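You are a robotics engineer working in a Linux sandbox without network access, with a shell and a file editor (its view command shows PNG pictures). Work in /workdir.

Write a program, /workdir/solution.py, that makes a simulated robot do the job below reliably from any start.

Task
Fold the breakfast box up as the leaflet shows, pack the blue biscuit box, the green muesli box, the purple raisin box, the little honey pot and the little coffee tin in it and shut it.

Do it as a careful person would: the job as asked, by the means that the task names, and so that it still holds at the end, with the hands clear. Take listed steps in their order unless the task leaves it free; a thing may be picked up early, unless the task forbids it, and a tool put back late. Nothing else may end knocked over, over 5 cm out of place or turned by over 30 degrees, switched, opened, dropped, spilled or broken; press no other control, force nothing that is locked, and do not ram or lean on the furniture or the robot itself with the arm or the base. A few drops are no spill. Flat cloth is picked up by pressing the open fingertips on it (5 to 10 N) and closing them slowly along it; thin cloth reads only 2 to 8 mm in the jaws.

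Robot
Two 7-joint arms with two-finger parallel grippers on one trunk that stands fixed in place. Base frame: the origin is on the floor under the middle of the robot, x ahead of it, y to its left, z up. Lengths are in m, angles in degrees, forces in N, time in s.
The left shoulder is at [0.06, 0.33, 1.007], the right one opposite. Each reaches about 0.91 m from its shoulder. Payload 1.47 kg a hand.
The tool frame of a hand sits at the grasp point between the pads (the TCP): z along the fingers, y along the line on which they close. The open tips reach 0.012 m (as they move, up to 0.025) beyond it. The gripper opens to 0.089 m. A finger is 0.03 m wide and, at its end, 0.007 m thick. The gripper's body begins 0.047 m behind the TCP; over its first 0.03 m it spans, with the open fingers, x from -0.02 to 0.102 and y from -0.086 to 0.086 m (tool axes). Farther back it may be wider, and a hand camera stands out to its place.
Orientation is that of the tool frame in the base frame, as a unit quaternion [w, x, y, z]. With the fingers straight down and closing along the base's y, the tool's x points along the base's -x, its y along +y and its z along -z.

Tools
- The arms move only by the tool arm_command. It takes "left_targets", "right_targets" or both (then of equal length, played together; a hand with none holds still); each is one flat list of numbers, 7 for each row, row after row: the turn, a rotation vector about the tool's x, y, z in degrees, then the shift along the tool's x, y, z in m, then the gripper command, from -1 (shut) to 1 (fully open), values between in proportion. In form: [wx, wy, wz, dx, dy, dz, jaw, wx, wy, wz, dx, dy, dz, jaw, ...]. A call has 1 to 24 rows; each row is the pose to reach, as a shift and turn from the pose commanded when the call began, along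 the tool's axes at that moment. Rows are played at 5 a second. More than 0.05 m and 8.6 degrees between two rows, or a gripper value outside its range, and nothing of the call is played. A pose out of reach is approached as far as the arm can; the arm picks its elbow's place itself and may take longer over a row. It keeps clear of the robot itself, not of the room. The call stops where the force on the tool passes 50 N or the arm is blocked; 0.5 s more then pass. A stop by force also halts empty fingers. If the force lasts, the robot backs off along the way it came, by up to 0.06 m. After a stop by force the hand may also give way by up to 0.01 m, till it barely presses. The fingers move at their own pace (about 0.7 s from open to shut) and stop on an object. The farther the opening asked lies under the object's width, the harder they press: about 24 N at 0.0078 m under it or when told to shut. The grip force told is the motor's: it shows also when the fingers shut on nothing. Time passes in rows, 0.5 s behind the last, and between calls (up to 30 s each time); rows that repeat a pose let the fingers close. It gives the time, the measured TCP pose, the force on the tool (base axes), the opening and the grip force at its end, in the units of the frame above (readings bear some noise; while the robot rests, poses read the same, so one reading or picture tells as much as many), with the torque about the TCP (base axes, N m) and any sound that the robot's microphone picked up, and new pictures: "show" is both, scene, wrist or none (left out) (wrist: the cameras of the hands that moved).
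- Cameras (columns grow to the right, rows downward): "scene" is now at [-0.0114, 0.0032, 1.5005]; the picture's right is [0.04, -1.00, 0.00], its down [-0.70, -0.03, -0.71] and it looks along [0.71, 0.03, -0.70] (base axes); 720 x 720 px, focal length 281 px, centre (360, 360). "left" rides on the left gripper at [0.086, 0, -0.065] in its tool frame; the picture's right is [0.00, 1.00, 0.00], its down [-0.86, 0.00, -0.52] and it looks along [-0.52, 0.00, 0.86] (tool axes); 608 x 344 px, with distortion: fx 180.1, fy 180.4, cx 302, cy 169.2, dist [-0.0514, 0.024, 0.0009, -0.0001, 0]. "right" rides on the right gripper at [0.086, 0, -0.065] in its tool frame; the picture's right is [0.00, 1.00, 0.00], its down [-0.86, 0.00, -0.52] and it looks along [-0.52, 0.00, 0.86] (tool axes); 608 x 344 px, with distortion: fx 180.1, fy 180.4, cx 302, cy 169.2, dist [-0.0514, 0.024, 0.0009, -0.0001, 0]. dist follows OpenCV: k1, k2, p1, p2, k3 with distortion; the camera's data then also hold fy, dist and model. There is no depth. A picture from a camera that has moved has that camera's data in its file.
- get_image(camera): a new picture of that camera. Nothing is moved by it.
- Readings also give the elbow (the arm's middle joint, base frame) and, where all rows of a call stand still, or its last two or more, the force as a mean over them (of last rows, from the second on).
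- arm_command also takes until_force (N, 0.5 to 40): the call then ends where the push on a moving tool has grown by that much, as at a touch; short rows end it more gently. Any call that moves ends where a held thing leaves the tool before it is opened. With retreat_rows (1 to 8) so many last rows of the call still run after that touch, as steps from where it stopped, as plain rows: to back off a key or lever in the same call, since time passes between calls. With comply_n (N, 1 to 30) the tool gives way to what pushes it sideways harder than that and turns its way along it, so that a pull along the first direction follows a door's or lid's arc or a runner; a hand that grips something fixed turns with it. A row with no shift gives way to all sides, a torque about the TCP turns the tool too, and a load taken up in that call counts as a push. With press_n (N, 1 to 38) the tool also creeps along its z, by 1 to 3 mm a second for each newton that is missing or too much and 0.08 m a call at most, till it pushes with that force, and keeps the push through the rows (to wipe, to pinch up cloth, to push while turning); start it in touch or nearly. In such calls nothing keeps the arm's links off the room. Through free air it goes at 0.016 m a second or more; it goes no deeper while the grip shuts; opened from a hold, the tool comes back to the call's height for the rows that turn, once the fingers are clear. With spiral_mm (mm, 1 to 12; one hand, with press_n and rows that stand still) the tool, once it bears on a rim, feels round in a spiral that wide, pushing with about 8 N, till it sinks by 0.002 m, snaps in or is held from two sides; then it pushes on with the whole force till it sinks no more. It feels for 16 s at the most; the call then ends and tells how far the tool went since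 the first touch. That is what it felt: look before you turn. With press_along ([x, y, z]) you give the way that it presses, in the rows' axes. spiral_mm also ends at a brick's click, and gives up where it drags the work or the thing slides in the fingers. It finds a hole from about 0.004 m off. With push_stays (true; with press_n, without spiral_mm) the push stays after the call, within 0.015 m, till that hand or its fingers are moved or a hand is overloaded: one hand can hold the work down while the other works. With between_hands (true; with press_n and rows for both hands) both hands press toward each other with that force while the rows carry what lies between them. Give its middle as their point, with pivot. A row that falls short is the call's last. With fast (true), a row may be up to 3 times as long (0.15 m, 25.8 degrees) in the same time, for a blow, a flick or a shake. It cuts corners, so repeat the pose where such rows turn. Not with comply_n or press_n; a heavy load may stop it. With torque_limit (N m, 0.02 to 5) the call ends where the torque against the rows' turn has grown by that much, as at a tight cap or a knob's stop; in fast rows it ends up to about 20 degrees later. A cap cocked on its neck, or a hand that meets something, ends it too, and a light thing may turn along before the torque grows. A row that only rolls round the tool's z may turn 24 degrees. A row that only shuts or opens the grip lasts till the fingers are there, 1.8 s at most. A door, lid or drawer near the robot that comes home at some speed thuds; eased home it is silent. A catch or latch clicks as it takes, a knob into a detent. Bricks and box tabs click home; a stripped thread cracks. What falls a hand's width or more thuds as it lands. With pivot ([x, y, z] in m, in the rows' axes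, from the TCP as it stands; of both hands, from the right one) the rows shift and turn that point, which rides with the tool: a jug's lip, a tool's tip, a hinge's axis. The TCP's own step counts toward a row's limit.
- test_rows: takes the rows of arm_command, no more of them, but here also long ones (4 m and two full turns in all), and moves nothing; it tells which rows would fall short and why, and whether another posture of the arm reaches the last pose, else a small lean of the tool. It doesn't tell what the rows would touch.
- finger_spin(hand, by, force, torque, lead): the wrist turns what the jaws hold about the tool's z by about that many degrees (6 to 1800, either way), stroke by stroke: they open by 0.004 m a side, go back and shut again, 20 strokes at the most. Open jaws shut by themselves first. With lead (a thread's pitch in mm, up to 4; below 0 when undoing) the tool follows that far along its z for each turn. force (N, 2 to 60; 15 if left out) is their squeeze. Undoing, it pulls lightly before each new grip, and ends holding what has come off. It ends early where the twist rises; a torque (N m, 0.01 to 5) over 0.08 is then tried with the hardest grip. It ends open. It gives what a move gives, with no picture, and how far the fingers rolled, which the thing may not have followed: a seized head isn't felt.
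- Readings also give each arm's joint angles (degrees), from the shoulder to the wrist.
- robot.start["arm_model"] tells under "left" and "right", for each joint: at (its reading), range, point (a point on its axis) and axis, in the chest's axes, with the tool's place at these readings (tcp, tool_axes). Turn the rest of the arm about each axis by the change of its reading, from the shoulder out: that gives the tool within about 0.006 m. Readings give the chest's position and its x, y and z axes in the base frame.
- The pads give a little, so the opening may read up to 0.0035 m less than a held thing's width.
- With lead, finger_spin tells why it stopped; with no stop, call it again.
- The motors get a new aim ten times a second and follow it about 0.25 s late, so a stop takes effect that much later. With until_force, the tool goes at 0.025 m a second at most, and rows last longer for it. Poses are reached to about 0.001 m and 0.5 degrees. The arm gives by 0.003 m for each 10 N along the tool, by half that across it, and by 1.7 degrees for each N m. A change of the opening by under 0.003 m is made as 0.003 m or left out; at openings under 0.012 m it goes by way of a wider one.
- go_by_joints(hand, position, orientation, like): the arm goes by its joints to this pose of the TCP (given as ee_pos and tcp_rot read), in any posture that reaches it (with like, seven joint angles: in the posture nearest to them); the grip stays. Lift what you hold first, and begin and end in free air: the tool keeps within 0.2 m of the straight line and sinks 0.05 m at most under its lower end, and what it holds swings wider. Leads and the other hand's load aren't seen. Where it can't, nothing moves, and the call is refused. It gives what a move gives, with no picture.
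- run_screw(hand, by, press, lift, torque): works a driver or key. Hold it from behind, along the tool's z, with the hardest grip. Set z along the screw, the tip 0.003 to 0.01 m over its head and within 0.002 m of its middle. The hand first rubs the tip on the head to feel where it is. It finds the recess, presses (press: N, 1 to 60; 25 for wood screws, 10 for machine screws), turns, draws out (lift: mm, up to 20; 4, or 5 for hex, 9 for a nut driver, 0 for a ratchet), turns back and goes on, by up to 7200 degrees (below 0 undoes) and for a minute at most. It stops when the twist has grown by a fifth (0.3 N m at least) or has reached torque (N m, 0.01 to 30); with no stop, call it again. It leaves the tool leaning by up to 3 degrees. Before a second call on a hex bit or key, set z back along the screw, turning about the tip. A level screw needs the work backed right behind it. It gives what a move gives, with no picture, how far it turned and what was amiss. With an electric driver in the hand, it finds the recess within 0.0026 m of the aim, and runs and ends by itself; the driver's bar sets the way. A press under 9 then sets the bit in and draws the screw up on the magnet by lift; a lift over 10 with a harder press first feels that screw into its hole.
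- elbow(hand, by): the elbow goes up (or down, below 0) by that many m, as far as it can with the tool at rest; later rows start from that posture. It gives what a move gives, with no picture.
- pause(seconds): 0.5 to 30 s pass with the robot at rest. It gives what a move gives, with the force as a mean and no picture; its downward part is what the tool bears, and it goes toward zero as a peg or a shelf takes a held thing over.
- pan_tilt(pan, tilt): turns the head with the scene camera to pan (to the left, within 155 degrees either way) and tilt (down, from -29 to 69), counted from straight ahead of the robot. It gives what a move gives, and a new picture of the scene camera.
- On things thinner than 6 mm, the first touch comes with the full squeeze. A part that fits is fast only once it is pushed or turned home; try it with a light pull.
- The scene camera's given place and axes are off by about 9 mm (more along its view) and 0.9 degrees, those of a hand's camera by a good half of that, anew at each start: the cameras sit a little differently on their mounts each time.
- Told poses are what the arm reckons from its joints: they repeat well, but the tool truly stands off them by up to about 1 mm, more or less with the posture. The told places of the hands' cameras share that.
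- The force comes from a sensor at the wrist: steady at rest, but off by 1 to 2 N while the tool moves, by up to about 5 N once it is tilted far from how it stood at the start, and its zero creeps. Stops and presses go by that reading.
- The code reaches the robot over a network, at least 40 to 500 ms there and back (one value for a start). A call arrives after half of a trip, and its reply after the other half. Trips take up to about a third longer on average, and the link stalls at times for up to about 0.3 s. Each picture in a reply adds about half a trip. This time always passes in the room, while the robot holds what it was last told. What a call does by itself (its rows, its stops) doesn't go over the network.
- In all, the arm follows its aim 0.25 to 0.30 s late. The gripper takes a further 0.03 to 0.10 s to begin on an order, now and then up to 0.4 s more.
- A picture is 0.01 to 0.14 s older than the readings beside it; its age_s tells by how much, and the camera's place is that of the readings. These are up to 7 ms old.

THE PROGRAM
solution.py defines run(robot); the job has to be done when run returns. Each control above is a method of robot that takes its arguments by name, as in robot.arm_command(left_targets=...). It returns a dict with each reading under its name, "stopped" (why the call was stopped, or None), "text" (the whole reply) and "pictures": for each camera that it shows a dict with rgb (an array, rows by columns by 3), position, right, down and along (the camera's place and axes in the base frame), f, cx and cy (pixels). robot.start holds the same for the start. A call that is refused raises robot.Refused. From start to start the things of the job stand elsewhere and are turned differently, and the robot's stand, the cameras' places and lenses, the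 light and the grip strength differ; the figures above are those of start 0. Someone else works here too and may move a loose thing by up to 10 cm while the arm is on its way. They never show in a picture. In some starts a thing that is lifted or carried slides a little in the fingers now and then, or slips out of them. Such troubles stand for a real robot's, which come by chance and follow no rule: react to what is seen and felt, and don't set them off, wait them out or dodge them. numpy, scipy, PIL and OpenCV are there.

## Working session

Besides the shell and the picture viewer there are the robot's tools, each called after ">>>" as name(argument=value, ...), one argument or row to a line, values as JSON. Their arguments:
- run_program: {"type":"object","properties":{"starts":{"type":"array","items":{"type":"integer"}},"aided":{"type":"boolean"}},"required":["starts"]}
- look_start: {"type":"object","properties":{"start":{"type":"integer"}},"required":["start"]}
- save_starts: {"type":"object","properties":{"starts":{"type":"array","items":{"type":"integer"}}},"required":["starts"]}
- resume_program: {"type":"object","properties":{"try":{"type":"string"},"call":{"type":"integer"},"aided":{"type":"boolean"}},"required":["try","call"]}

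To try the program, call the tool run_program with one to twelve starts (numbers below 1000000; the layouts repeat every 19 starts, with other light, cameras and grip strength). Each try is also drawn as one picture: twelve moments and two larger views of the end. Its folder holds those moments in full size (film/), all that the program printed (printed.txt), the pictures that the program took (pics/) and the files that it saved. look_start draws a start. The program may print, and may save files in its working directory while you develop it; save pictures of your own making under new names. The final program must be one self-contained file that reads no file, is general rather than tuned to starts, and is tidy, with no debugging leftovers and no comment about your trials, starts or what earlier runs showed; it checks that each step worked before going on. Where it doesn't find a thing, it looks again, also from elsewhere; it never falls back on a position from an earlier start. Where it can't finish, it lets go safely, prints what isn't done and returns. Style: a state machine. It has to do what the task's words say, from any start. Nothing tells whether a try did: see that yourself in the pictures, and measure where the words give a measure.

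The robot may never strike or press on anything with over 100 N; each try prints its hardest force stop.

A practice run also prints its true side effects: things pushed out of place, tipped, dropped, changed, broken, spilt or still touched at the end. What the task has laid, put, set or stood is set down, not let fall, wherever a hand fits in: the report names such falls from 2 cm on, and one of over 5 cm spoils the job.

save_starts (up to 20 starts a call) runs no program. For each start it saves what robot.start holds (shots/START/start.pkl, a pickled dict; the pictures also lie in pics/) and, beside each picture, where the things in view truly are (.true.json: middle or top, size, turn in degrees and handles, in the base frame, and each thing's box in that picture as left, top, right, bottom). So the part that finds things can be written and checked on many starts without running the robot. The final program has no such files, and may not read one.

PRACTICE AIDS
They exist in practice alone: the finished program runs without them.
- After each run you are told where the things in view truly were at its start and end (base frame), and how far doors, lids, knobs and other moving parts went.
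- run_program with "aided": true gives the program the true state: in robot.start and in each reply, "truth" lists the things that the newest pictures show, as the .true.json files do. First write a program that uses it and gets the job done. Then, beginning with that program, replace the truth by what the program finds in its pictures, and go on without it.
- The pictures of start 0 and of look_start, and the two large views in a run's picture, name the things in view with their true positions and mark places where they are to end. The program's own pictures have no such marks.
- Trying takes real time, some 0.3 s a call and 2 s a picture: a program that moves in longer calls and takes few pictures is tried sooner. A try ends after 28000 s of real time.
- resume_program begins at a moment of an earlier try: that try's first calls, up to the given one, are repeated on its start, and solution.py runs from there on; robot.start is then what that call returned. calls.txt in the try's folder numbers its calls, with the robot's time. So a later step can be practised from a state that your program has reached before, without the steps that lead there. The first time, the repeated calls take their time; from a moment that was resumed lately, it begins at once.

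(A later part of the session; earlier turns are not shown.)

>>> run_program(
  starts=[158,159,162,165,156,160,161,169],
)

```text
start 158: the program ran to its end; ended at 1176 s after 413 calls; force stops 0; side effects: none; picture: runs/061_start158/film.png
truly, at the start (base frame, m): breakfast box middle [0.58, -0.097, 0.741], turned -84.0 degrees; blue biscuit box middle [0.592, 0.131, 0.75], turned -69.0 degrees; breakfast box inside top [0.582, -0.097, 0.743], turned -84.0 degrees; green muesli box middle [0.593, -0.397, 0.75], turned 18.0 degrees; purple raisin box middle [0.689, 0.126, 0.749], turned -171.0 degrees; little honey pot middle [0.67, -0.388, 0.75], turned 150.0 degrees; little coffee tin middle [0.788, 0.119, 0.75], turned 87.0 degrees; breakfast box left front ear middle [0.474, 0.018, 0.741], turned to -0.0 degrees (shut 90.0, open 0.0); breakfast box left side middle [0.566, 0.029, 0.741], turned to 0.0 degrees (shut 90.0, open 0.0); breakfast box left back ear middle [0.657, 0.038, 0.741], turned to 0.0 degrees (shut 90.0, open 0.0); breakfast box front wall middle [0.489, -0.108, 0.741], turned to -0.0 degrees (shut 90.0, open 0.0); breakfast box wall top middle [0.46, -0.111, 0.741], turned to -0.0 degrees (shut 90.0, open 0.0); breakfast box inner wall middle [0.433, -0.114, 0.741], turned to -0.0 degrees (shut 90.0, open 0.0); breakfast box back wall middle [0.671, -0.087, 0.741], turned to -0.0 degrees (shut 90.0, open 0.0); breakfast box left lid wing middle [0.747, 0.038, 0.741], turned to 0.0 degrees (shut 90.0, open 0.0); breakfast box lid middle [0.757, -0.078, 0.741], turned to -0.0 degrees (shut 90.0, open 0.0)
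truly, at the end (base frame, m): breakfast box middle [0.557, -0.103, 0.741], turned 0.0 degrees; blue biscuit box middle [0.513, -0.078, 0.753], turned 180.0 degrees; breakfast box inside top [0.557, -0.101, 0.743], turned 0.0 degrees; green muesli box middle [0.604, -0.077, 0.753], turned 0.0 degrees; purple raisin box middle [0.558, -0.129, 0.752], turned -180.0 degrees; little honey pot middle [0.62, -0.128, 0.753], turned 120.0 degrees; little coffee tin middle [0.495, -0.129, 0.753], turned 28.0 degrees; breakfast box wall top middle [0.557, -0.166, 0.792], turned to 85.3 degrees (shut 90.0, open 0.0); breakfast box left side middle [0.456, -0.103, 0.767], turned to 89.2 degrees (shut 90.0, open 0.0); breakfast box left lid wing middle [0.461, -0.099, 0.773], turned to 90.6 degrees (shut 90.0, open 0.0); breakfast box front wall middle [0.557, -0.17, 0.767], turned to 89.4 degrees (shut 90.0, open 0.0); breakfast box inner wall middle [0.557, -0.162, 0.767], turned to 93.8 degrees (shut 90.0, open 0.0); breakfast box lid flap middle [0.557, -0.158, 0.772], turned to 87.8 degrees (shut 90.0, open 0.0)
truly, parts that move: breakfast box left front ear turns from 90 (shut) to 0 (open) degrees: -0 at the start, -2.2 to 144.8 on the way, 89.6 at the end; breakfast box left side turns from 90 (shut) to 0 (open) degrees: 0 at the start, 0 to 135.5 on the way, 89.2 at the end; breakfast box left back ear turns from 90 (shut) to 0 (open) degrees: 0 at the start, -2.2 to 152 on the way, 89.4 at the end; breakfast box front wall turns from 90 (shut) to 0 (open) degrees: -0 at the start, -0.1 to 90.8 on the way, 89.4 at the end; breakfast box wall top turns from 90 (shut) to 0 (open) degrees: -0 at the start, -0 to 97.2 on the way, 85.3 at the end; breakfast box inner wall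 turns from 90 (shut) to 0 (open) degrees: -0 at the start, -0 to 109.3 on the way, 93.8 at the end; breakfast box back wall turns from 90 (shut) to 0 (open) degrees: -0 at the start, -1.4 to 90.5 on the way, 87.7 at the end; breakfast box left lid wing turns from 90 (shut) to 0 (open) degrees: 0 at the start, 0 to 153.2 on the way, 90.6 at the end
The box is folded, packed and shut.

start 159: the program ran to its end; ended at 1151 s after 366 calls; force stops 0; side effects: none; picture: runs/061_start159/film.png
truly, at the start (base frame, m): breakfast box middle [0.59, 0.08, 0.741], turned -86.0 degrees; blue biscuit box middle [0.678, 0.437, 0.75], turned 5.0 degrees; breakfast box inside top [0.592, 0.08, 0.743], turned -86.0 degrees; green muesli box middle [0.602, -0.195, 0.75], turned 162.0 degrees; purple raisin box middle [0.699, 0.347, 0.749], turned -15.0 degrees; little honey pot middle [0.511, -0.354, 0.75], turned 139.0 degrees; little coffee tin middle [0.463, 0.362, 0.75], turned 91.0 degrees; breakfast box right front ear middle [0.507, -0.053, 0.741], turned to -0.0 degrees (shut 90.0, open 0.0); breakfast box inner wall middle [0.443, 0.069, 0.741], turned to -0.0 degrees (shut 90.0, open 0.0); breakfast box wall top middle [0.47, 0.071, 0.741], turned to -0.0 degrees (shut 90.0, open 0.0); breakfast box right side middle [0.6, -0.046, 0.741], turned to 0.0 degrees (shut 90.0, open 0.0); breakfast box front wall middle [0.499, 0.073, 0.741], turned to -0.0 degrees (shut 90.0, open 0.0); breakfast box right back ear middle [0.691, -0.039, 0.741], turned to 0.0 degrees (shut 90.0, open 0.0); breakfast box left front ear middle [0.488, 0.199, 0.741], turned to -0.0 degrees (shut 90.0, open 0.0); breakfast box back wall middle [0.682, 0.087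, 0.741], turned to -0.0 degrees (shut 90.0, open 0.0); breakfast box left side middle [0.581, 0.206, 0.741], turned to 0.0 degrees (shut 90.0, open 0.0)
truly, at the end (base frame, m): breakfast box middle [0.508, -0.106, 0.741], turned 0.0 degrees; breakfast box inside top [0.508, -0.104, 0.743], turned 0.0 degrees; breakfast box wall top middle [0.507, -0.169, 0.792], turned to 86.6 degrees (shut 90.0, open 0.0); breakfast box front wall middle [0.507, -0.173, 0.767], turned to 89.4 degrees (shut 90.0, open 0.0); breakfast box inner wall middle [0.507, -0.165, 0.767], turned to 92.6 degrees (shut 90.0, open 0.0); breakfast box lid flap middle [0.507, -0.161, 0.772], turned to 88.2 degrees (shut 90.0, open 0.0); breakfast box left side middle [0.406, -0.105, 0.767], turned to 89.2 degrees (shut 90.0, open 0.0); breakfast box left lid wing middle [0.412, -0.102, 0.773], turned to 93.1 degrees (shut 90.0, open 0.0); breakfast box lid middle [0.508, -0.099, 0.792], turned to 91.5 degrees (shut 90.0, open 0.0)
truly, parts that move: breakfast box right front ear turns from 90 (shut) to 0 (open) degrees: -0 at the start, -5.7 to 145 on the way, 89.6 at the end; breakfast box inner wall turns from 90 (shut) to 0 (open) degrees: -0 at the start, -0 to 109 on the way, 92.6 at the end; breakfast box wall top turns from 90 (shut) to 0 (open) degrees: -0 at the start, -0 to 97.3 on the way, 86.6 at the end; breakfast box right side turns from 90 (shut) to 0 (open) degrees: 0 at the start, 0 to 137.3 on the way, 89.1 at the end; breakfast box front wall turns from 90 (shut) to 0 (open) degrees: -0 at the start, -0.1 to 90.8 on the way, 89.4 at the end; breakfast box right back ear turns from 90 (shut) to 0 (open) degrees: 0 at the start, -5.7 to 153.1 on the way, 89.5 at the end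; breakfast box left front ear turns from 90 (shut) to 0 (open) degrees: -0 at the start, -4.7 to 143.1 on the way, 89.6 at the end; breakfast box back wall turns from 90 (shut) to 0 (open) degrees: -0 at the start, -1.5 to 90.5 on the way, 88.1 at the end
The box is folded, packed and shut.

start 162: the program ran to its end; ended at 1227 s after 409 calls; force stops 0; side effects: none; picture: runs/061_start162/film.png
truly, at the start (base frame, m): breakfast box middle [0.601, -0.032, 0.741], turned -82.0 degrees; blue biscuit box middle [0.603, 0.197, 0.75], turned 65.0 degrees; breakfast box inside top [0.602, -0.031, 0.743], turned -82.0 degrees; green muesli box middle [0.589, -0.287, 0.75], turned 80.0 degrees; purple raisin box middle [0.811, 0.197, 0.749], turned -107.0 degrees; little honey pot middle [0.716, -0.296, 0.75], turned -3.0 degrees; little coffee tin middle [0.605, 0.285, 0.75], turned -61.0 degrees; breakfast box right front ear middle [0.526, -0.169, 0.741], turned to -0.0 degrees (shut 90.0, open 0.0); breakfast box inner wall middle [0.454, -0.051, 0.741], turned to -0.0 degrees (shut 90.0, open 0.0); breakfast box wall top middle [0.482, -0.048, 0.741], turned to -0.0 degrees (shut 90.0, open 0.0); breakfast box front wall middle [0.51, -0.044, 0.741], turned to -0.0 degrees (shut 90.0, open 0.0); breakfast box right side middle [0.618, -0.157, 0.741], turned to 0.0 degrees (shut 90.0, open 0.0); breakfast box left front ear middle [0.492, 0.082, 0.741], turned to -0.0 degrees (shut 90.0, open 0.0); breakfast box left side middle [0.584, 0.094, 0.741], turned to 0.0 degrees (shut 90.0, open 0.0); breakfast box right back ear middle [0.708, -0.145, 0.741], turned to 0.0 degrees (shut 90.0, open 0.0); breakfast box back wall middle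 [0.692, -0.02, 0.741], turned to -0.0 degrees (shut 90.0, open 0.0)
truly, at the end (base frame, m): breakfast box middle [0.558, -0.101, 0.741], turned -1.0 degrees; blue biscuit box middle [0.517, -0.076, 0.753], turned 0.0 degrees; breakfast box inside top [0.558, -0.099, 0.743], turned -1.0 degrees; green muesli box middle [0.606, -0.076, 0.753], turned 0.0 degrees; purple raisin box middle [0.56, -0.126, 0.752], turned 180.0 degrees; little honey pot middle [0.621, -0.129, 0.753], turned 56.0 degrees; little coffee tin middle [0.497, -0.125, 0.753], turned -122.0 degrees; breakfast box wall top middle [0.558, -0.165, 0.792], turned to 85.4 degrees (shut 90.0, open 0.0); breakfast box left side middle [0.456, -0.1, 0.767], turned to 89.1 degrees (shut 90.0, open 0.0); breakfast box left lid wing middle [0.461, -0.097, 0.774], turned to 89.5 degrees (shut 90.0, open 0.0); breakfast box front wall middle [0.558, -0.168, 0.767], turned to 89.4 degrees (shut 90.0, open 0.0); breakfast box lid flap middle [0.558, -0.157, 0.773], turned to 88.8 degrees (shut 90.0, open 0.0); breakfast box inner wall middle [0.558, -0.161, 0.767], turned to 93.7 degrees (shut 90.0, open 0.0)
truly, parts that move: breakfast box right front ear turns from 90 (shut) to 0 (open) degrees: -0 at the start, -2.2 to 145.2 on the way, 89.6 at the end; breakfast box inner wall turns from 90 (shut) to 0 (open) degrees: -0 at the start, -0 to 109.1 on the way, 93.7 at the end; breakfast box wall top turns from 90 (shut) to 0 (open) degrees: -0 at the start, -0 to 98.2 on the way, 85.4 at the end; breakfast box front wall turns from 90 (shut) to 0 (open) degrees: -0 at the start, -0.1 to 90.7 on the way, 89.4 at the end; breakfast box right side turns from 90 (shut) to 0 (open) degrees: 0 at the start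, 0 to 135.5 on the way, 89.1 at the end; breakfast box left front ear turns from 90 (shut) to 0 (open) degrees: -0 at the start, -2.7 to 143 on the way, 89.6 at the end; breakfast box left side turns from 90 (shut) to 0 (open) degrees: 0 at the start, 0 to 135.8 on the way, 89.1 at the end; breakfast box right back ear turns from 90 (shut) to 0 (open) degrees: 0 at the start, -2.2 to 152.3 on the way, 89.4 at the end
The box is folded, packed and shut.

start 165: the program ran to its end; ended at 1338 s after 441 calls; force stops 0; side effects: none; picture: runs/061_start165/film.png
truly, at the start (base frame, m): breakfast box middle [0.633, -0.192, 0.741], turned 2.0 degrees; blue biscuit box middle [0.546, 0.18, 0.75], turned -77.0 degrees; breakfast box inside top [0.633, -0.191, 0.743], turned 2.0 degrees; green muesli box middle [0.762, -0.481, 0.75], turned 56.0 degrees; purple raisin box middle [0.676, 0.22, 0.749], turned 17.0 degrees; little honey pot middle [0.552, -0.433, 0.75], turned -21.0 degrees; little coffee tin middle [0.565, 0.356, 0.75], turned 105.0 degrees; breakfast box left front ear middle [0.509, -0.288, 0.741], turned to -0.0 degrees (shut 90.0, open 0.0); breakfast box inner wall middle [0.637, -0.34, 0.741], turned to -0.0 degrees (shut 90.0, open 0.0); breakfast box wall top middle [0.636, -0.313, 0.741], turned to -0.0 degrees (shut 90.0, open 0.0); breakfast box front wall middle [0.636, -0.284, 0.741], turned to -0.0 degrees (shut 90.0, open 0.0); breakfast box left side middle [0.506, -0.196, 0.741], turned to 0.0 degrees (shut 90.0, open 0.0); breakfast box left lid wing middle [0.513, -0.014, 0.741], turned to 0.0 degrees (shut 90.0, open 0.0); breakfast box lid flap middle [0.626, 0.068, 0.741], turned to 0.0 degrees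 (shut 90.0, open 0.0); breakfast box left back ear middle [0.504, -0.105, 0.741], turned to 0.0 degrees (shut 90.0, open 0.0); breakfast box lid middle [0.628, -0.014, 0.741], turned to -0.0 degrees (shut 90.0, open 0.0)
truly, at the end (base frame, m): breakfast box middle [0.56, -0.101, 0.741], turned -1.0 degrees; blue biscuit box middle [0.517, -0.073, 0.753], turned 179.0 degrees; breakfast box inside top [0.56, -0.099, 0.743], turned -1.0 degrees; green muesli box middle [0.607, -0.077, 0.753], turned 0.0 degrees; purple raisin box middle [0.561, -0.125, 0.752], turned -1.0 degrees; little honey pot middle [0.622, -0.127, 0.753], turned -52.0 degrees; little coffee tin middle [0.499, -0.126, 0.753], turned 45.0 degrees; breakfast box wall top middle [0.559, -0.165, 0.792], turned to 85.8 degrees (shut 90.0, open 0.0); breakfast box left side middle [0.458, -0.1, 0.767], turned to 89.3 degrees (shut 90.0, open 0.0); breakfast box left lid wing middle [0.464, -0.097, 0.775], turned to 93.3 degrees (shut 90.0, open 0.0); breakfast box front wall middle [0.559, -0.168, 0.767], turned to 89.4 degrees (shut 90.0, open 0.0); breakfast box lid flap middle [0.559, -0.157, 0.774], turned to 89.0 degrees (shut 90.0, open 0.0); breakfast box inner wall middle [0.559, -0.161, 0.767], turned to 93.4 degrees (shut 90.0, open 0.0)
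truly, parts that move: breakfast box left front ear turns from 90 (shut) to 0 (open) degrees: -0 at the start, -1.5 to 144.5 on the way, 89.6 at the end; breakfast box inner wall turns from 90 (shut) to 0 (open) degrees: -0 at the start, -0 to 108.1 on the way, 93.4 at the end; breakfast box wall top turns from 90 (shut) to 0 (open) degrees: -0 at the start, -0.2 to 98.2 on the way, 85.8 at the end; breakfast box front wall turns from 90 (shut) to 0 (open) degrees: -0 at the start, -0.1 to 90.7 on the way, 89.4 at the end; breakfast box left side turns from 90 (shut) to 0 (open) degrees: 0 at the start, 0 to 135.1 on the way, 89.3 at the end; breakfast box left lid wing turns from 90 (shut) to 0 (open) degrees: 0 at the start, 0 to 157.3 on the way, 93.3 at the end; breakfast box lid flap turns from 90 (shut) to 0 (open) degrees: 0 at the start, 0 to 113.9 on the way, 89 at the end; breakfast box left back ear turns from 90 (shut) to 0 (open) degrees: 0 at the start, -1.5 to 152.8 on the way, 89.5 at the end
Trouble in folding the lid's wings and flap: the left hand out of reach
Trouble in folding the lid's wings and flap: the left hand out of reach
The box is folded, packed and shut.

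start 156: the program ran to its end; ended at 1125 s after 397 calls; force stops 0; side effects: none; picture: runs/061_start156/film.png
truly, at the start (base frame, m): breakfast box middle [0.588, -0.153, 0.741], turned -101.0 degrees; blue biscuit box middle [0.489, 0.08, 0.75], turned -44.0 degrees; breakfast box inside top [0.59, -0.153, 0.743], turned -101.0 degrees; green muesli box middle [0.471, -0.388, 0.75], turned -11.0 degrees; purple raisin box middle [0.575, 0.2, 0.749], turned -111.0 degrees; little honey pot middle [0.694, -0.378, 0.75], turned 11.0 degrees; little coffee tin middle [0.649, 0.052, 0.75], turned 71.0 degrees; breakfast box right front ear middle [0.473, -0.26, 0.741], turned to -0.0 degrees (shut 90.0, open 0.0); breakfast box right side middle [0.564, -0.277, 0.741], turned to 0.0 degrees (shut 90.0, open 0.0); breakfast box front wall middle [0.498, -0.136, 0.741], turned to -0.0 degrees (shut 90.0, open 0.0); breakfast box wall top middle [0.47, -0.13, 0.741], turned to -0.0 degrees (shut 90.0, open 0.0); breakfast box inner wall middle [0.443, -0.125, 0.741], turned to -0.0 degrees (shut 90.0, open 0.0); breakfast box right back ear middle [0.654, -0.294, 0.741], turned to 0.0 degrees (shut 90.0, open 0.0); breakfast box left front ear middle [0.521, -0.011, 0.741], turned to -0.0 degrees (shut 90.0, open 0.0); breakfast box back wall middle [0.678, -0.17, 0.741], turned to -0.0 degrees (shut 90.0, open 0.0); breakfast box left side middle [0.612, -0.029, 0.741], turned to 0.0 degrees (shut 90.0, open 0.0)
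truly, at the end (base frame, m): breakfast box middle [0.511, -0.103, 0.741], turned -1.0 degrees; blue biscuit box middle [0.467, -0.077, 0.753], turned 179.0 degrees; breakfast box inside top [0.511, -0.101, 0.743], turned -1.0 degrees; green muesli box middle [0.558, -0.077, 0.753], turned -1.0 degrees; purple raisin box middle [0.511, -0.128, 0.752], turned 179.0 degrees; little honey pot middle [0.573, -0.129, 0.753], turned -50.0 degrees; little coffee tin middle [0.448, -0.124, 0.753], turned 11.0 degrees; breakfast box wall top middle [0.51, -0.167, 0.792], turned to 86.8 degrees (shut 90.0, open 0.0); breakfast box front wall middle [0.51, -0.17, 0.767], turned to 89.4 degrees (shut 90.0, open 0.0); breakfast box inner wall middle [0.51, -0.163, 0.767], turned to 92.4 degrees (shut 90.0, open 0.0); breakfast box lid flap middle [0.51, -0.158, 0.771], turned to 87.5 degrees (shut 90.0, open 0.0); breakfast box left side middle [0.409, -0.102, 0.767], turned to 89.3 degrees (shut 90.0, open 0.0); breakfast box left lid wing middle [0.414, -0.098, 0.773], turned to 91.6 degrees (shut 90.0, open 0.0); breakfast box lid middle [0.511, -0.096, 0.792], turned to 92.2 degrees (shut 90.0, open 0.0)
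truly, parts that move: breakfast box right front ear turns from 90 (shut) to 0 (open) degrees: -0 at the start, -2.7 to 142.7 on the way, 89.6 at the end; breakfast box right side turns from 90 (shut) to 0 (open) degrees: 0 at the start, 0 to 135.8 on the way, 89.2 at the end; breakfast box front wall turns from 90 (shut) to 0 (open) degrees: -0 at the start, -0.1 to 90.7 on the way, 89.4 at the end; breakfast box wall top turns from 90 (shut) to 0 (open) degrees: -0 at the start, -0 to 97.5 on the way, 86.8 at the end; breakfast box inner wall turns from 90 (shut) to 0 (open) degrees: -0 at the start, -0 to 108.8 on the way, 92.4 at the end; breakfast box right back ear turns from 90 (shut) to 0 (open) degrees: 0 at the start, -2.6 to 152.3 on the way, 89.4 at the end; breakfast box left front ear turns from 90 (shut) to 0 (open) degrees: -0 at the start, -1.4 to 145.1 on the way, 89.6 at the end; breakfast box back wall turns from 90 (shut) to 0 (open) degrees: -0 at the start, -1.5 to 90.5 on the way, 87.7 at the end
The box is folded, packed and shut.

start 160: the program ran to its end; ended at 1080 s after 381 calls; force stops 0; side effects: none; picture: runs/061_start160/film.png
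truly, at the start (base frame, m): breakfast box middle [0.571, -0.028, 0.741], turned -63.0 degrees; blue biscuit box middle [0.518, 0.386, 0.75], turned -123.0 degrees; breakfast box inside top [0.572, -0.027, 0.743], turned -63.0 degrees; green muesli box middle [0.585, -0.259, 0.75], turned 7.0 degrees; purple raisin box middle [0.668, 0.274, 0.749], turned 178.0 degrees; little honey pot middle [0.595, -0.393, 0.75], turned 48.0 degrees; little coffee tin middle [0.471, 0.196, 0.75], turned -46.0 degrees; breakfast box inner wall middle [0.439, -0.095, 0.741], turned to -0.0 degrees (shut 90.0, open 0.0); breakfast box wall top middle [0.464, -0.082, 0.741], turned to -0.0 degrees (shut 90.0, open 0.0); breakfast box front wall middle [0.489, -0.069, 0.741], turned to -0.0 degrees (shut 90.0, open 0.0); breakfast box right front ear middle [0.545, -0.182, 0.741], turned to -0.0 degrees (shut 90.0, open 0.0); breakfast box left front ear middle [0.431, 0.043, 0.741], turned to -0.0 degrees (shut 90.0, open 0.0); breakfast box right side middle [0.628, -0.141, 0.741], turned to 0.0 degrees (shut 90.0, open 0.0); breakfast box left side middle [0.513, 0.085, 0.741], turned to 0.0 degrees (shut 90.0, open 0.0); breakfast box back wall middle [0.653, 0.014, 0.741], turned to -0.0 degrees (shut 90.0, open 0.0); breakfast box right back ear middle [0.709, -0.099, 0.741], turned to 0.0 degrees (shut 90.0, open 0.0)
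truly, at the end (base frame, m): breakfast box middle [0.505, -0.103, 0.741], turned -1.0 degrees; blue biscuit box middle [0.465, -0.074, 0.753], turned 179.0 degrees; breakfast box inside top [0.506, -0.101, 0.743], turned -1.0 degrees; green muesli box middle [0.553, -0.077, 0.753], turned 180.0 degrees; purple raisin box middle [0.508, -0.129, 0.752], turned 179.0 degrees; little honey pot middle [0.569, -0.13, 0.753], turned 18.0 degrees; little coffee tin middle [0.445, -0.128, 0.753], turned -107.0 degrees; breakfast box wall top middle [0.505, -0.167, 0.792], turned to 85.8 degrees (shut 90.0, open 0.0); breakfast box front wall middle [0.505, -0.17, 0.767], turned to 89.4 degrees (shut 90.0, open 0.0); breakfast box lid flap middle [0.505, -0.158, 0.774], turned to 88.3 degrees (shut 90.0, open 0.0); breakfast box inner wall middle [0.505, -0.163, 0.767], turned to 93.3 degrees (shut 90.0, open 0.0); breakfast box left side middle [0.404, -0.102, 0.767], turned to 89.1 degrees (shut 90.0, open 0.0); breakfast box left lid wing middle [0.409, -0.098, 0.775], turned to 90.6 degrees (shut 90.0, open 0.0); breakfast box lid middle [0.506, -0.096, 0.793], turned to 91.2 degrees (shut 90.0, open 0.0)
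truly, parts that move: breakfast box inner wall turns from 90 (shut) to 0 (open) degrees: -0 at the start, -0 to 109.8 on the way, 93.3 at the end; breakfast box wall top turns from 90 (shut) to 0 (open) degrees: -0 at the start, -0 to 97.7 on the way, 85.8 at the end; breakfast box front wall turns from 90 (shut) to 0 (open) degrees: -0 at the start, -0.1 to 90.7 on the way, 89.4 at the end; breakfast box right front ear turns from 90 (shut) to 0 (open) degrees: -0 at the start, -1.7 to 143.9 on the way, 89.6 at the end; breakfast box left front ear turns from 90 (shut) to 0 (open) degrees: -0 at the start, -2.5 to 144.5 on the way, 89.6 at the end; breakfast box right side turns from 90 (shut) to 0 (open) degrees: 0 at the start, 0 to 135.2 on the way, 89.1 at the end; breakfast box left side turns from 90 (shut) to 0 (open) degrees: 0 at the start, 0 to 135.7 on the way, 89.1 at the end; breakfast box back wall turns from 90 (shut) to 0 (open) degrees: -0 at the start, -1.5 to 90.5 on the way, 87.4 at the end
Trouble in packing the things: something is in the way of the left hand
The box is folded, packed and shut.

start 161: the program ran to its end; ended at 1296 s after 414 calls; force stops 2, the hardest at 56 N; side effects: none; picture: runs/061_start161/film.png
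truly, at the start (base frame, m): breakfast box middle [0.5, -0.082, 0.741], turned -84.0 degrees; blue biscuit box middle [0.702, 0.236, 0.75], turned 6.0 degrees; breakfast box inside top [0.501, -0.081, 0.743], turned -84.0 degrees; green muesli box middle [0.622, -0.304, 0.75], turned -153.0 degrees; purple raisin box middle [0.582, 0.238, 0.749], turned 155.0 degrees; little honey pot middle [0.535, -0.399, 0.75], turned 70.0 degrees; little coffee tin middle [0.778, 0.092, 0.75], turned -45.0 degrees; breakfast box left side middle [0.487, 0.044, 0.741], turned to 0.0 degrees (shut 90.0, open 0.0); breakfast box left front ear middle [0.395, 0.035, 0.741], turned to -0.0 degrees (shut 90.0, open 0.0); breakfast box left back ear middle [0.578, 0.053, 0.741], turned to 0.0 degrees (shut 90.0, open 0.0); breakfast box right front ear middle [0.42, -0.217, 0.741], turned to -0.0 degrees (shut 90.0, open 0.0); breakfast box right side middle [0.512, -0.208, 0.741], turned to 0.0 degrees (shut 90.0, open 0.0); breakfast box front wall middle [0.408, -0.091, 0.741], turned to -0.0 degrees (shut 90.0, open 0.0); breakfast box wall top middle [0.38, -0.094, 0.741], turned to -0.0 degrees (shut 90.0, open 0.0); breakfast box left lid wing middle [0.669, 0.051, 0.741], turned to 0.0 degrees (shut 90.0, open 0.0); breakfast box inner wall middle [0.352, -0.096, 0.741], turned to -0.0 degrees (shut 90.0, open 0.0)
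truly, at the end (base frame, m): breakfast box middle [0.489, -0.104, 0.741], turned -1.0 degrees; blue biscuit box middle [0.447, -0.078, 0.753], turned 0.0 degrees; breakfast box inside top [0.489, -0.103, 0.743], turned -1.0 degrees; green muesli box middle [0.536, -0.079, 0.753], turned 179.0 degrees; purple raisin box middle [0.489, -0.129, 0.752], turned 179.0 degrees; little honey pot middle [0.554, -0.129, 0.753], turned 40.0 degrees; little coffee tin middle [0.426, -0.13, 0.753], turned -26.0 degrees; breakfast box wall top middle [0.489, -0.168, 0.792], turned to 85.6 degrees (shut 90.0, open 0.0); breakfast box front wall middle [0.488, -0.171, 0.767], turned to 89.4 degrees (shut 90.0, open 0.0); breakfast box inner wall middle [0.489, -0.164, 0.767], turned to 93.5 degrees (shut 90.0, open 0.0); breakfast box lid flap middle [0.489, -0.16, 0.772], turned to 88.2 degrees (shut 90.0, open 0.0); breakfast box left side middle [0.387, -0.103, 0.767], turned to 89.2 degrees (shut 90.0, open 0.0); breakfast box left lid wing middle [0.393, -0.1, 0.773], turned to 91.7 degrees (shut 90.0, open 0.0); breakfast box lid middle [0.489, -0.098, 0.792], turned to 91.5 degrees (shut 90.0, open 0.0); breakfast box left back ear middle [0.416, -0.04, 0.767], turned to 89.5 degrees (shut 90.0, open 0.0)
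truly, parts that move: breakfast box left side turns from 90 (shut) to 0 (open) degrees: 0 at the start, 0 to 136.4 on the way, 89.2 at the end; breakfast box left front ear turns from 90 (shut) to 0 (open) degrees: -0 at the start, -3.8 to 144.6 on the way, 89.6 at the end; breakfast box left back ear turns from 90 (shut) to 0 (open) degrees: 0 at the start, -3.7 to 152.7 on the way, 89.5 at the end; breakfast box right front ear turns from 90 (shut) to 0 (open) degrees: -0 at the start, -1.9 to 143.5 on the way, 89.6 at the end; breakfast box right side turns from 90 (shut) to 0 (open) degrees: 0 at the start, 0 to 135.3 on the way, 89.2 at the end; breakfast box front wall turns from 90 (shut) to 0 (open) degrees: -0 at the start, -0.1 to 90.7 on the way, 89.4 at the end; breakfast box wall top turns from 90 (shut) to 0 (open) degrees: -0 at the start, -0 to 98.2 on the way, 85.6 at the end; breakfast box left lid wing turns from 90 (shut) to 0 (open) degrees: 0 at the start, 0 to 154.6 on the way, 91.7 at the end
Trouble in packing the things: the left hand has not got hold
Trouble in shutting the lid: stopped in row 24 (right hand): the force on the tool passed its limit at 56 N (the readings are from after the stop) (hand on the other arm); the commanded pose is now the measured one
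Trouble in shutting the lid: stopped in row 24 (right hand): the force on the tool passed its limit at 55 N (the readings are from after the stop) (hand on the other arm); the commanded pose is now the measured one
Trouble in shutting the lid: the left hand out of reach
The box is folded, packed and shut.

start 169: the program ran to its end; ended at 1090 s after 380 calls; force stops 0; side effects: none; picture: runs/061_start169/film.png
truly, at the start (base frame, m): breakfast box middle [0.591, -0.033, 0.741], turned -114.0 degrees; blue biscuit box middle [0.449, 0.244, 0.75], turned 31.0 degrees; breakfast box inside top [0.592, -0.033, 0.743], turned -114.0 degrees; green muesli box middle [0.381, -0.17, 0.75], turned 170.0 degrees; purple raisin box middle [0.694, 0.329, 0.749], turned 101.0 degrees; little honey pot middle [0.46, -0.189, 0.75], turned 82.0 degrees; little coffee tin middle [0.536, 0.198, 0.75], turned 71.0 degrees; breakfast box left front ear middle [0.559, 0.121, 0.741], turned to -0.0 degrees (shut 90.0, open 0.0); breakfast box right front ear middle [0.454, -0.109, 0.741], turned to -0.0 degrees (shut 90.0, open 0.0); breakfast box inner wall middle [0.456, 0.029, 0.741], turned to -0.0 degrees (shut 90.0, open 0.0); breakfast box wall top middle [0.481, 0.017, 0.741], turned to -0.0 degrees (shut 90.0, open 0.0); breakfast box front wall middle [0.507, 0.005, 0.741], turned to -0.0 degrees (shut 90.0, open 0.0); breakfast box left side middle [0.643, 0.083, 0.741], turned to 0.0 degrees (shut 90.0, open 0.0); breakfast box right side middle [0.538, -0.148, 0.741], turned to 0.0 degrees (shut 90.0, open 0.0); breakfast box right back ear middle [0.621, -0.185, 0.741], turned to 0.0 degrees (shut 90.0, open 0.0); breakfast box left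 back ear middle [0.726, 0.045, 0.741], turned to 0.0 degrees (shut 90.0, open 0.0)
truly, at the end (base frame, m): breakfast box middle [0.489, -0.101, 0.741], turned 0.0 degrees; blue biscuit box middle [0.447, -0.075, 0.753], turned 0.0 degrees; breakfast box inside top [0.489, -0.099, 0.743], turned 0.0 degrees; green muesli box middle [0.538, -0.077, 0.753], turned 180.0 degrees; purple raisin box middle [0.491, -0.126, 0.752], turned 0.0 degrees; little honey pot middle [0.553, -0.127, 0.753], turned 52.0 degrees; little coffee tin middle [0.429, -0.126, 0.753], turned 11.0 degrees; breakfast box wall top middle [0.489, -0.165, 0.792], turned to 86.9 degrees (shut 90.0, open 0.0); breakfast box front wall middle [0.489, -0.168, 0.767], turned to 89.4 degrees (shut 90.0, open 0.0); breakfast box lid flap middle [0.489, -0.157, 0.773], turned to 89.2 degrees (shut 90.0, open 0.0); breakfast box inner wall middle [0.489, -0.161, 0.767], turned to 92.3 degrees (shut 90.0, open 0.0); breakfast box left side middle [0.387, -0.101, 0.767], turned to 89.1 degrees (shut 90.0, open 0.0); breakfast box left lid wing middle [0.393, -0.098, 0.774], turned to 93.1 degrees (shut 90.0, open 0.0); breakfast box lid middle [0.489, -0.095, 0.792], turned to 90.6 degrees (shut 90.0, open 0.0); breakfast box left back ear middle [0.416, -0.037, 0.767], turned to 89.5 degrees (shut 90.0, open 0.0)
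truly, parts that move: breakfast box left front ear turns from 90 (shut) to 0 (open) degrees: -0 at the start, -2.8 to 143 on the way, 89.6 at the end; breakfast box right front ear turns from 90 (shut) to 0 (open) degrees: -0 at the start, -1.4 to 145.5 on the way, 89.6 at the end; breakfast box inner wall turns from 90 (shut) to 0 (open) degrees: -0 at the start, -0 to 109.2 on the way, 92.3 at the end; breakfast box wall top turns from 90 (shut) to 0 (open) degrees: -0 at the start, -0 to 98.3 on the way, 86.9 at the end; breakfast box front wall turns from 90 (shut) to 0 (open) degrees: -0 at the start, -0.8 to 90.7 on the way, 89.4 at the end; breakfast box left side turns from 90 (shut) to 0 (open) degrees: 0 at the start, 0 to 135.9 on the way, 89.1 at the end; breakfast box right side turns from 90 (shut) to 0 (open) degrees: 0 at the start, 0 to 135 on the way, 89.1 at the end; breakfast box right back ear turns from 90 (shut) to 0 (open) degrees: 0 at the start, -1.4 to 151.2 on the way, 89.5 at the end
The box is folded, packed and shut.
```

```bash
cd /workdir && ls runs/061_start161 && tail -45 runs/061_start161/calls.txt | cut -c1-260; grep -n "def shutting_plan" -A75 src/c_plans.py
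```

```text
calls.txt
film
film.png
pics
printed.txt
solution.py
370 1160.3 s arm_command
371 1162.9 s arm_command
372 1165.4 s arm_command
373 1169.5 s arm_command
374 1174.5 s arm_command
375 1176.1 s elbow
376 1177.3 s arm_command
377 1181.8 s go_by_joints
378 1185.7 s arm_command
379 1186.0 s get_image
380 1190.5 s arm_command
381 1190.8 s get_image
382 1196.9 s arm_command
383 1197.2 s get_image
384 1201.2 s arm_command
385 1204.3 s arm_command
386 1206.7 s arm_command
387 1212.4 s arm_command
388 1215.4 s arm_command
389 1220.2 s arm_command
390 1224.1 s arm_command
391 1224.4 s get_image
392 1229.3 s arm_command
393 1230.7 s arm_command
394 1232.8 s arm_command
395 1236.4 s arm_command
396 1239.7 s arm_command
397 1243.4 s arm_command
398 1246.5 s arm_command
399 1248.1 s arm_command
400 1250.6 s arm_command
401 1253.4 s arm_command
402 1256.5 s arm_command
403 1260.0 s arm_command
404 1262.3 s arm_command
405 1263.7 s arm_command
406 1265.2 s arm_command
407 1268.1 s arm_command
408 1276.9 s pause
409 1279.5 s arm_command
410 1283.8 s arm_command
411 1285.5 s elbow
412 1289.6 s arm_command
413 1289.9 s get_image
414 1295.4 s arm_command
316:def shutting_plan(box, angles):
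317-    """The left hand brings the lid over; the right one holds the box and then steers the flap in."""
318-    def pusher(gap, back_wall=None):
319-        """The open left hand, with one finger on the lid, open by `gap` degrees, and one behind the back wall.
320-
321-        With `back_wall` the wall has only come up to that angle yet.
322-        """
323-        lean = np.interp(gap, [0, 35, 60], [15, 45, 55])
324-        off = CARD / 2 + 0.003 * abs(sind(lean - gap))
325-        radius = ((OPEN + 0.003) * cosd(lean) + off * sind(gap) - 0.0019) / cosd(gap) if gap < 38 else 0.078
326-        finger = on_panel(LID_CREASE, radius, 180 - gap, off)
327-        if back_wall is not None:
328-            slope = back_wall + 90 - gap
329-            finger = on_panel(on_panel(BACK_CREASE, 0.05, back_wall), np.interp(slope, [60, 90], [0.102, 0.078]),
330-                              slope, 0.003)
331-        width = min(OPEN, (finger[2] - 0.025) / sind(lean))
332-        return box.pose(finger - (width / 2 + 0.003) * np.array([0, -cosd(lean), sind(lean)]),
333-                        attitude(0, lean, 90), width)
334-
335-    def horn(y, z):
336-        """The right hand, low and a little open, with its upper fingertip at (y, z).
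337-
338-        The lower fingertip comes to rest against the front wall, which keeps the upper one well inside it.
339-        """
340-        return box.pose([0, y, z] - (HORN_WIDTH / 2 + FINGER_END) * np.array([0, cosd(62), sind(62)]),
341-                        attitude(0, 62, -90), HORN_WIDTH)
342-
343-    def on_flap(gap, fold):
344-        return horn(*on_panel(on_panel(LID_CREASE, LID_DEPTH, 180 - gap), 0.033, 180 - gap + fold, CARD / 2)[1:])
345-
346-    def on_wall(*places):
347-        return [box.pose([0, y, z], attitude(0, 55, -90), 0.008) for y, z in places]
348-
349-    def folding(gap):
350-        return [stroke('right', [horn(-0.1, 0.15), on_flap(gap, 25)]),
351-                stroke('right', [on_flap(gap, fold) for fold in np.linspace(25, 92, 8)], 0.01)]
352-
353-    if angles['back wall'] + angles['lid'] > 145:
354-        moves = [travel('left', shifted(pusher(27), 0.03 * (box.axes[:, 1] + UP))), stroke('left', [pusher(27)], 0.005),
355-                 travel('right', horn(-0.12, 0.15)), *folding(27)]
356-    else:
357-        start, wide, lowering = angles['back wall'] - 10, max(40, 90 - angles['lid']), np.linspace(40, 27, 10)
358-        moves = [travel('right', *on_wall((-0.075, 0.075))), stroke('right', on_wall((-0.068, 0.0525)), 0.01),
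359-                 stroke('right', on_wall((-0.065, 0.049), (-0.065, 0.040)), 0.003),
360-                 travel('left', shifted(pusher(wide, start), 0.06 * box.axes[:, 1])),
361-                 stroke('left', [pusher(wide, angle) for angle in np.linspace(start, 90, 10)], 0.02),
362-                 stroke('left', [pusher(gap) for gap in np.linspace(wide, 40, 14)], 0.01),
363-                 stroke('right', on_wall((-0.07, 0.054), (-0.1, 0.075)), 0.005), *folding(40),
364-                 together([pusher(gap) for gap in lowering], [on_flap(gap, 92) for gap in lowering])]
365-    tucking = np.linspace(27, 15, 13)
366-    return moves + [stroke('right', [horn(-0.055, 0.073), horn(HORN_INSIDE, 0.073)], 0.003),
367-                    together([pusher(gap) for gap in tucking],
368-                             [horn(HORN_INSIDE, np.interp(gap, [18, 27], [0.064, 0.073])) for gap in tucking]),
369-                    stroke('right', [horn(-0.06, 0.064)], 0.004), stroke('right', [horn(-0.1, 0.08)], 0.02),
370-                    stroke('left', [pusher(gap) for gap in np.linspace(15, 0, 10)], 0.005, wait=8),
371-                    stroke('left', [shifted(pusher(0), rise * UP) for rise in (0.005, 0.02, 0.08)], 0.01)]
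372-
373-
374-def grip_width(thing, axes):
375-    return thing.length if abs(axes[0, 1]) > 0.7 else thing.width
376-
377-
378-def gripping(thing, place, axes, play=-0.005):
379-    """The pose that grips a thing with the attitude `axes` in its frame, with `play` at each finger."""
380-    width = grip_width(thing, axes)
381-    pose = place.pose([0.0, 0.0, 0.008 + 0.006 * np.hypot(*axes[:2, 2])], axes, width)
382-    return pose._replace(width=min(width + 2 * play, OPEN))
383-
384-
385-def taking_plan(hand, thing, place, axes):
386-    """Its first pose shows the thing to the hand's camera."""
387-    around = gripping(thing, place, axes, 0.0095)
388-    return [travel(hand, drawn_back(around, 0.09)), feel(hand, around),
389-            stroke(hand, [gripping(thing, place, axes)] * 4, grip=grip_width(thing, axes))]
390-
391-
```

View /workdir/runs/061_start161/film.png

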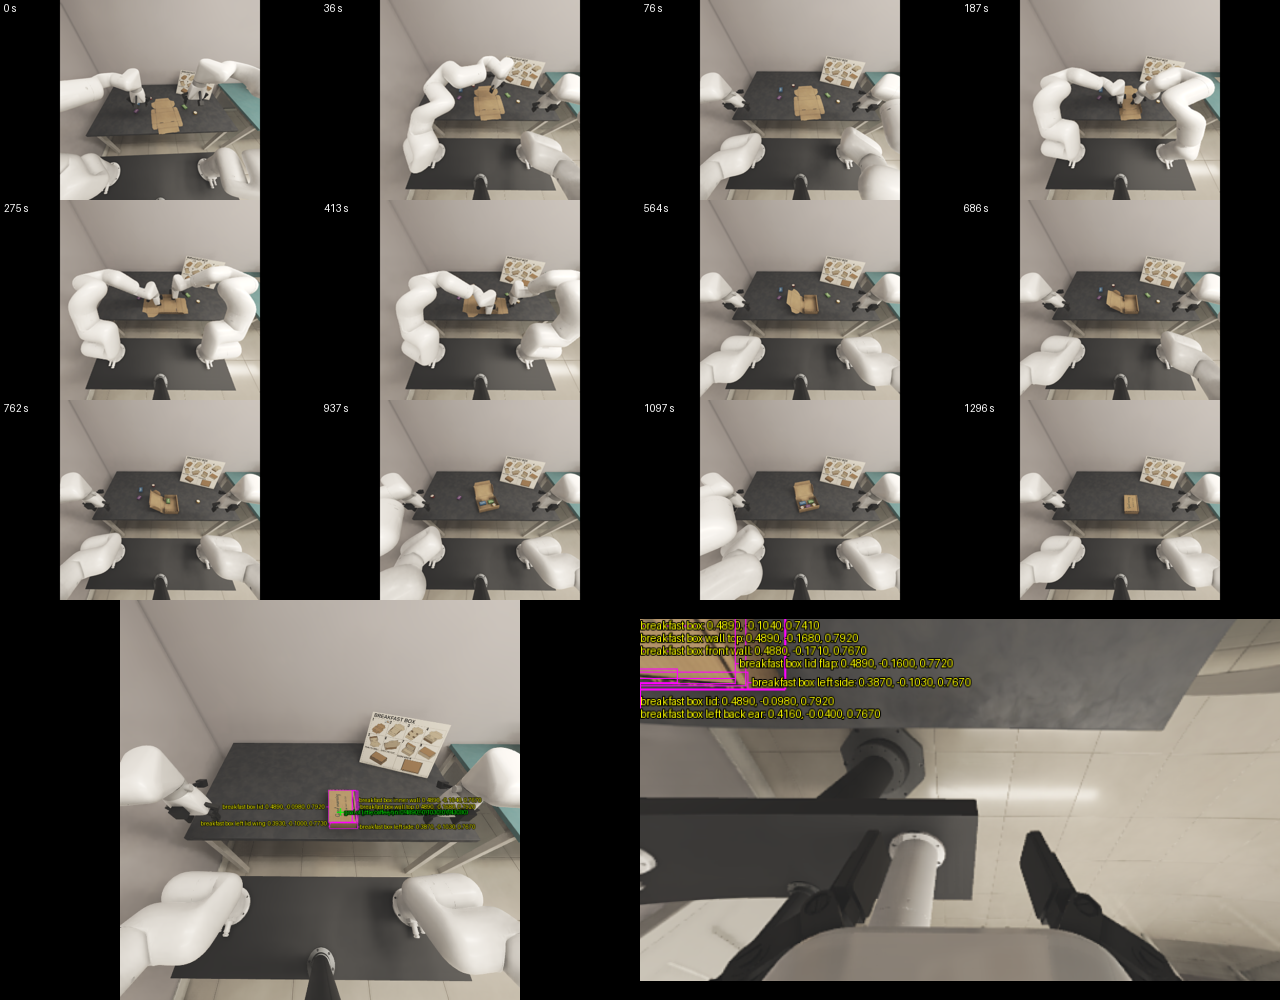

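```bash
cd /workdir && sed -n 325,380p runs/061_start161/calls.txt | awk '{printf "%s:%s:%s ", $1,$2,$4} END{print ""}'; ls runs/061_start161/pics | grep png | tail -22 | tr '\n' ' '; ls runs/061_start161/film; cat stub.sh; cat dev/probe.py | head -60; sed -n 1,200p dev/harness.py | cut -c1-220 | head -120
```

```text
325:1027.9:arm_command 326:1029.7:arm_command 327:1035.4:arm_command 328:1041.1:arm_command 329:1042.4:arm_command 330:1046.9:arm_command 331:1049.6:arm_command 332:1055.2:arm_command 333:1056.5:arm_command 334:1060.9:arm_command 335:1062.2:arm_command 336:1062.5:get_image 337:1069.5:arm_command 338:1072.2:arm_command 339:1074.9:arm_command 340:1079.2:arm_command 341:1080.5:arm_command 342:1086.1:arm_command 343:1087.2:arm_command 344:1088.5:arm_command 345:1092.3:arm_command 346:1092.6:get_image 347:1097.0:arm_command 348:1097.3:get_image 349:1102.5:arm_command 350:1102.8:get_image 351:1109.8:arm_command 352:1112.5:arm_command 353:1115.1:arm_command 354:1119.4:arm_command 355:1120.6:arm_command 356:1126.3:arm_command 357:1127.3:arm_command 358:1128.6:arm_command 359:1132.4:arm_command 360:1132.7:get_image 361:1137.2:arm_command 362:1137.5:get_image 363:1142.7:arm_command 364:1143.0:get_image 365:1150.0:arm_command 366:1151.0:arm_command 367:1152.5:elbow 368:1155.6:arm_command 369:1158.2:arm_command 370:1160.3:arm_command 371:1162.9:arm_command 372:1165.4:arm_command 373:1169.5:arm_command 374:1174.5:arm_command 375:1176.1:elbow 376:1177.3:arm_command 377:1181.8:go_by_joints 378:1185.7:arm_command 379:1186.0:get_image 380:1190.5:arm_command 
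325_left.png 336_right.png 339_scene.png 341_left.png 348_right.png 350_scene.png 352_left.png 363_right.png 365_scene.png 367_left.png 380_right.png 391_right.png 393_scene.png 395_right.png 405_right.png 407_scene.png 409_right.png 424_right.png 426_scene.png 428_left.png 436_right.png 459_right.png 00_0s.png
01_36s.png
02_76s.png
03_187s.png
04_275s.png
05_413s.png
06_564s.png
07_686s.png
08_762s.png
09_937s.png
10_1097s.png
11_1296s.png
#!/bin/sh
./build.sh
cat > solution.py <<F
import sys; sys.path.insert(0,'/workdir/dev'); sys.dont_write_bytecode=True
import harness
def run(robot): harness.go(robot,$1)
F
import pickle,numpy as np,traceback
import main as M
from spy import Spy
def go(robot,call,fn):
    spy=Spy(robot,call); r=spy.pause(seconds=0.5); spy.start={**robot.start,**r}
    job=M.Job(spy); spy.job=job
    spy.get_image(camera='scene')
    job.table=pickle.load(open('/workdir/dev/tabs.pkl','rb'))[17]
    t=spy.truth['breakfast box']; job.box=M.Frame(*t['centre'][:2],0.74,t['yaw']); job.locked=True
    job.angles={**M.FLAT,**M.FRONT_LOCKED,'back wall':43.,'left wing':91.,'right wing':89.,'left back ear':87.,'right back ear':87.}
    note=job.arms.note
    def note2(reply):
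        print('      q',np.round(reply['left_joint angles']),'elbow',np.round(reply['left_elbow'],2)); return note(reply)
    job.arms.note=note2; note2(r); print(job.box.origin,job.box.yaw)
    for i in range(4):
        try:
            if i==0: fn(job)
            job.go_home(); break
        except M.Trouble as e:
            print('Trouble',e)
            try: job.recover()
            except M.Trouble as e: print('in recover',e)
def flap(job): job.perform(M.flap_plan(job.box,job.angles))
def unwind(job):
    print('right',np.round(job.arms.readings['right_joint angles']))
    for h in ('left','right'):
        t=job.arms.readings['clock']; job.arms.take_posture(h); print(h,job.arms.readings['clock']-t,np.round(job.arms.readings[h+'_joint angles']),job.arms.readings['text'][-300:].replace('\n',' | '))
    flap(job)
import sys,pickle,time,traceback,numpy as np,glob,os
import main as M
from spy import Spy,SH
STATES=('sides','ears','front_wall','lid_edges','back_wall','packing','shutting')
NAME={'flap':'lid flap','right wing':'right lid wing','left wing':'left lid wing'}
class Stop(Exception): pass
def go(robot,resume=None,truth=False,stop=None,patch=None,state=None):
    """resume=(try, call)"""
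    spy=Spy(robot,resume[1] if resume else 0); snaps={}; Job=M.Job; first=None
    job=Job(spy); spy.job=job
    if resume:
        snaps={k:v for k,v in pickle.load(open(f'/workdir/runs/{resume[0]}/snaps.pkl','rb')).items() if k<=resume[1]}
        first,d,a,sp=pickle.loads(snaps[resume[1]]); job.__dict__.update(d); job.arms.__dict__.update(a); spy.truth={**sp,**spy.truth}
        job.places={next(t for t in M.THINGS if t.name==k.name):v for k,v in job.places.items()}; job.packed={t for t in M.THINGS if t.name in [k.name for k in job.packed]}
    first=state or first
    M.Job=lambda r:job
    def wrap(name):
        f=getattr(M,name)
        def g(job):
            if name==stop: raise Stop
            if spy.n not in snaps:
                a={k:v for k,v in job.arms.__dict__.items() if k!='robot'}; a['readings']={k:v for k,v in a['readings'].items() if k!='pictures'}
                snaps[spy.n]=pickle.dumps((name,{k:v for k,v in job.__dict__.items() if k not in('robot','arms')},a,spy.truth)); pickle.dump(snaps,open('snaps.pkl','wb'))
                print(f'== {name} at {spy.n} t={job.arms.readings["clock"]:.0f} real={time.time()-spy.t0:.0f} cpu={time.process_time():.0f}')
            return f(job)
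        g.__name__=name; setattr(M,name,g)
    for n in STATES: wrap(n)
    if first:
        def survey(job): return getattr(M,first)
        M.survey=survey
    lab=Job.look_at_box
    def look_at_box(self):
        before=(self.box,dict(self.angles),dict(self.expected),self.locked); v=lab(self); t=spy.truth.get('breakfast box')
        pickle.dump((before,self.box,self.angles,self.cameras,self.table.height),open(f'look_{spy.n:03d}.pkl','wb'))
        e=f' err {np.round((self.box.origin[:2]-t["centre"][:2])*1000,1)} {M.wrap(self.box.yaw-t["yaw"]):.1f}' if t else ''
        ta={n:spy.truth.get('breakfast box '+NAME.get(n,n),{}).get('now') for n in M.PANELS}
        e+=''.join(f' {SH[NAME.get(n,n)]}={self.angles[n]:.0f}/{a:.0f}' for n,a in ta.items() if a is not None and (n in before[2] or abs(a-self.angles[n])>4))
        print(f'   box {np.round(self.box.origin[:2],3)} {self.box.yaw:.1f}{e}'); return v
    ft=Job.feel_table
    def feel_table(self):
        h=ft(self); print(f'   table {h:.4f}'); return h
    Job.feel_table=feel_table
    Job.look_at_box=look_at_box
    if patch: patch(job)
    try: M.run(spy)
    except Stop: print('stopped')
    except Exception: print(traceback.format_exc())
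    print(f'end t={job.arms.readings["clock"]:.0f} real={time.time()-spy.t0:.0f} cpu={time.process_time():.0f}')

def first_look(job):
    def work(job,*a,**k):
        spy=job.robot
        for th in M.THINGS:
            t=spy.truth.get(th.name); p=job.places.get(th)
            print('  ',th.colour,'MISSING' if not p else 'no truth' if not t else f'{np.round((p.origin[:2]-t["centre"][:2])*1000)} {0 if th.round else M.wrap(p.yaw-t["yaw"],180):.0f}')
        pickle.dump((job.table,job.box,job.places,job.cameras),open('first.pkl','wb')); raise Stop
    type(job).work=work
def one_lid(job):
    job.tries['lid']=4
def spoil(*kinds):
    def patch(job):
        sp=M.shutting_plan
        def plan(box,angles):
            k=(kinds+('',)*9)[job.tries['lid']]
            M.HORN_WIDTH,M.HORN_INSIDE=(0.025,-0.038) if k=='jam' else (0.036,-0.029)
            p=sp(box,angles)
            if k=='open': p=p[:-6]+[M.stroke('right',[M.shifted(p[-7].paths['right'][-1],-0.07*box.axes[:,1])],0.01),M.stroke('left',[M.shifted(p[-7].paths['left'][-1],box.axes[:,1]*0.14+M.UP*0.05)],0.01)]
            if k=='outside': p=p[:-6]+[M.stroke('right',[M.shifted(p[-7].paths['right'][-1],-0.014*box.axes[:,1])],0.01),M.stroke('left',p[-5].paths['left'],0.005),M.stroke('right',[M.shifted(p[-7].paths['right'][-1],-0.
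            return p
        M.shutting_plan=plan
    return patch
def few(job):
    c=job.count
    M.Job_count=type(job).count
    type(job).count=lambda s,t,m:M.Job_count(s,t,2 if m==5 else m)
    M.MOST_TROUBLES=1
def fine(job):
    few(job)
    wp=M.wing_plan
    def plan(*a):
        p=wp(*a); back=p[6].paths['right']
        return p[:6]+[M.stroke('right',[q]) for q in M.rows_through(back[0],back[1:-1],0.006)]+[M.stroke('right',[M.shifted(back[-2],z*M.UP)]) for z in (0.01,0.02,0.04,0.09)]+p[7:]
    M.wing_plan=plan
    w=type(job).work
    def work(s,*a,**k):
        w(s,*a,**k); raise Stop
    type(job).work=work

def stall(job):
    fp=M.front_plan
    def plan(box,angles):
        p=fp(box,angles)
        if job.tries['front wall']==0:
            i=next(i for i,m in enumerate(p) if m.wait==6)
            for k in (i,i+1):
                p[k]=p[k]._replace(paths={'right':[box.pose([0.02,-0.057,0.007 if k==i else 0.014],M.attitude(0),0.024)]*4})
        return p
    M.front_plan=plan; M.MOST_TROUBLES=2
```

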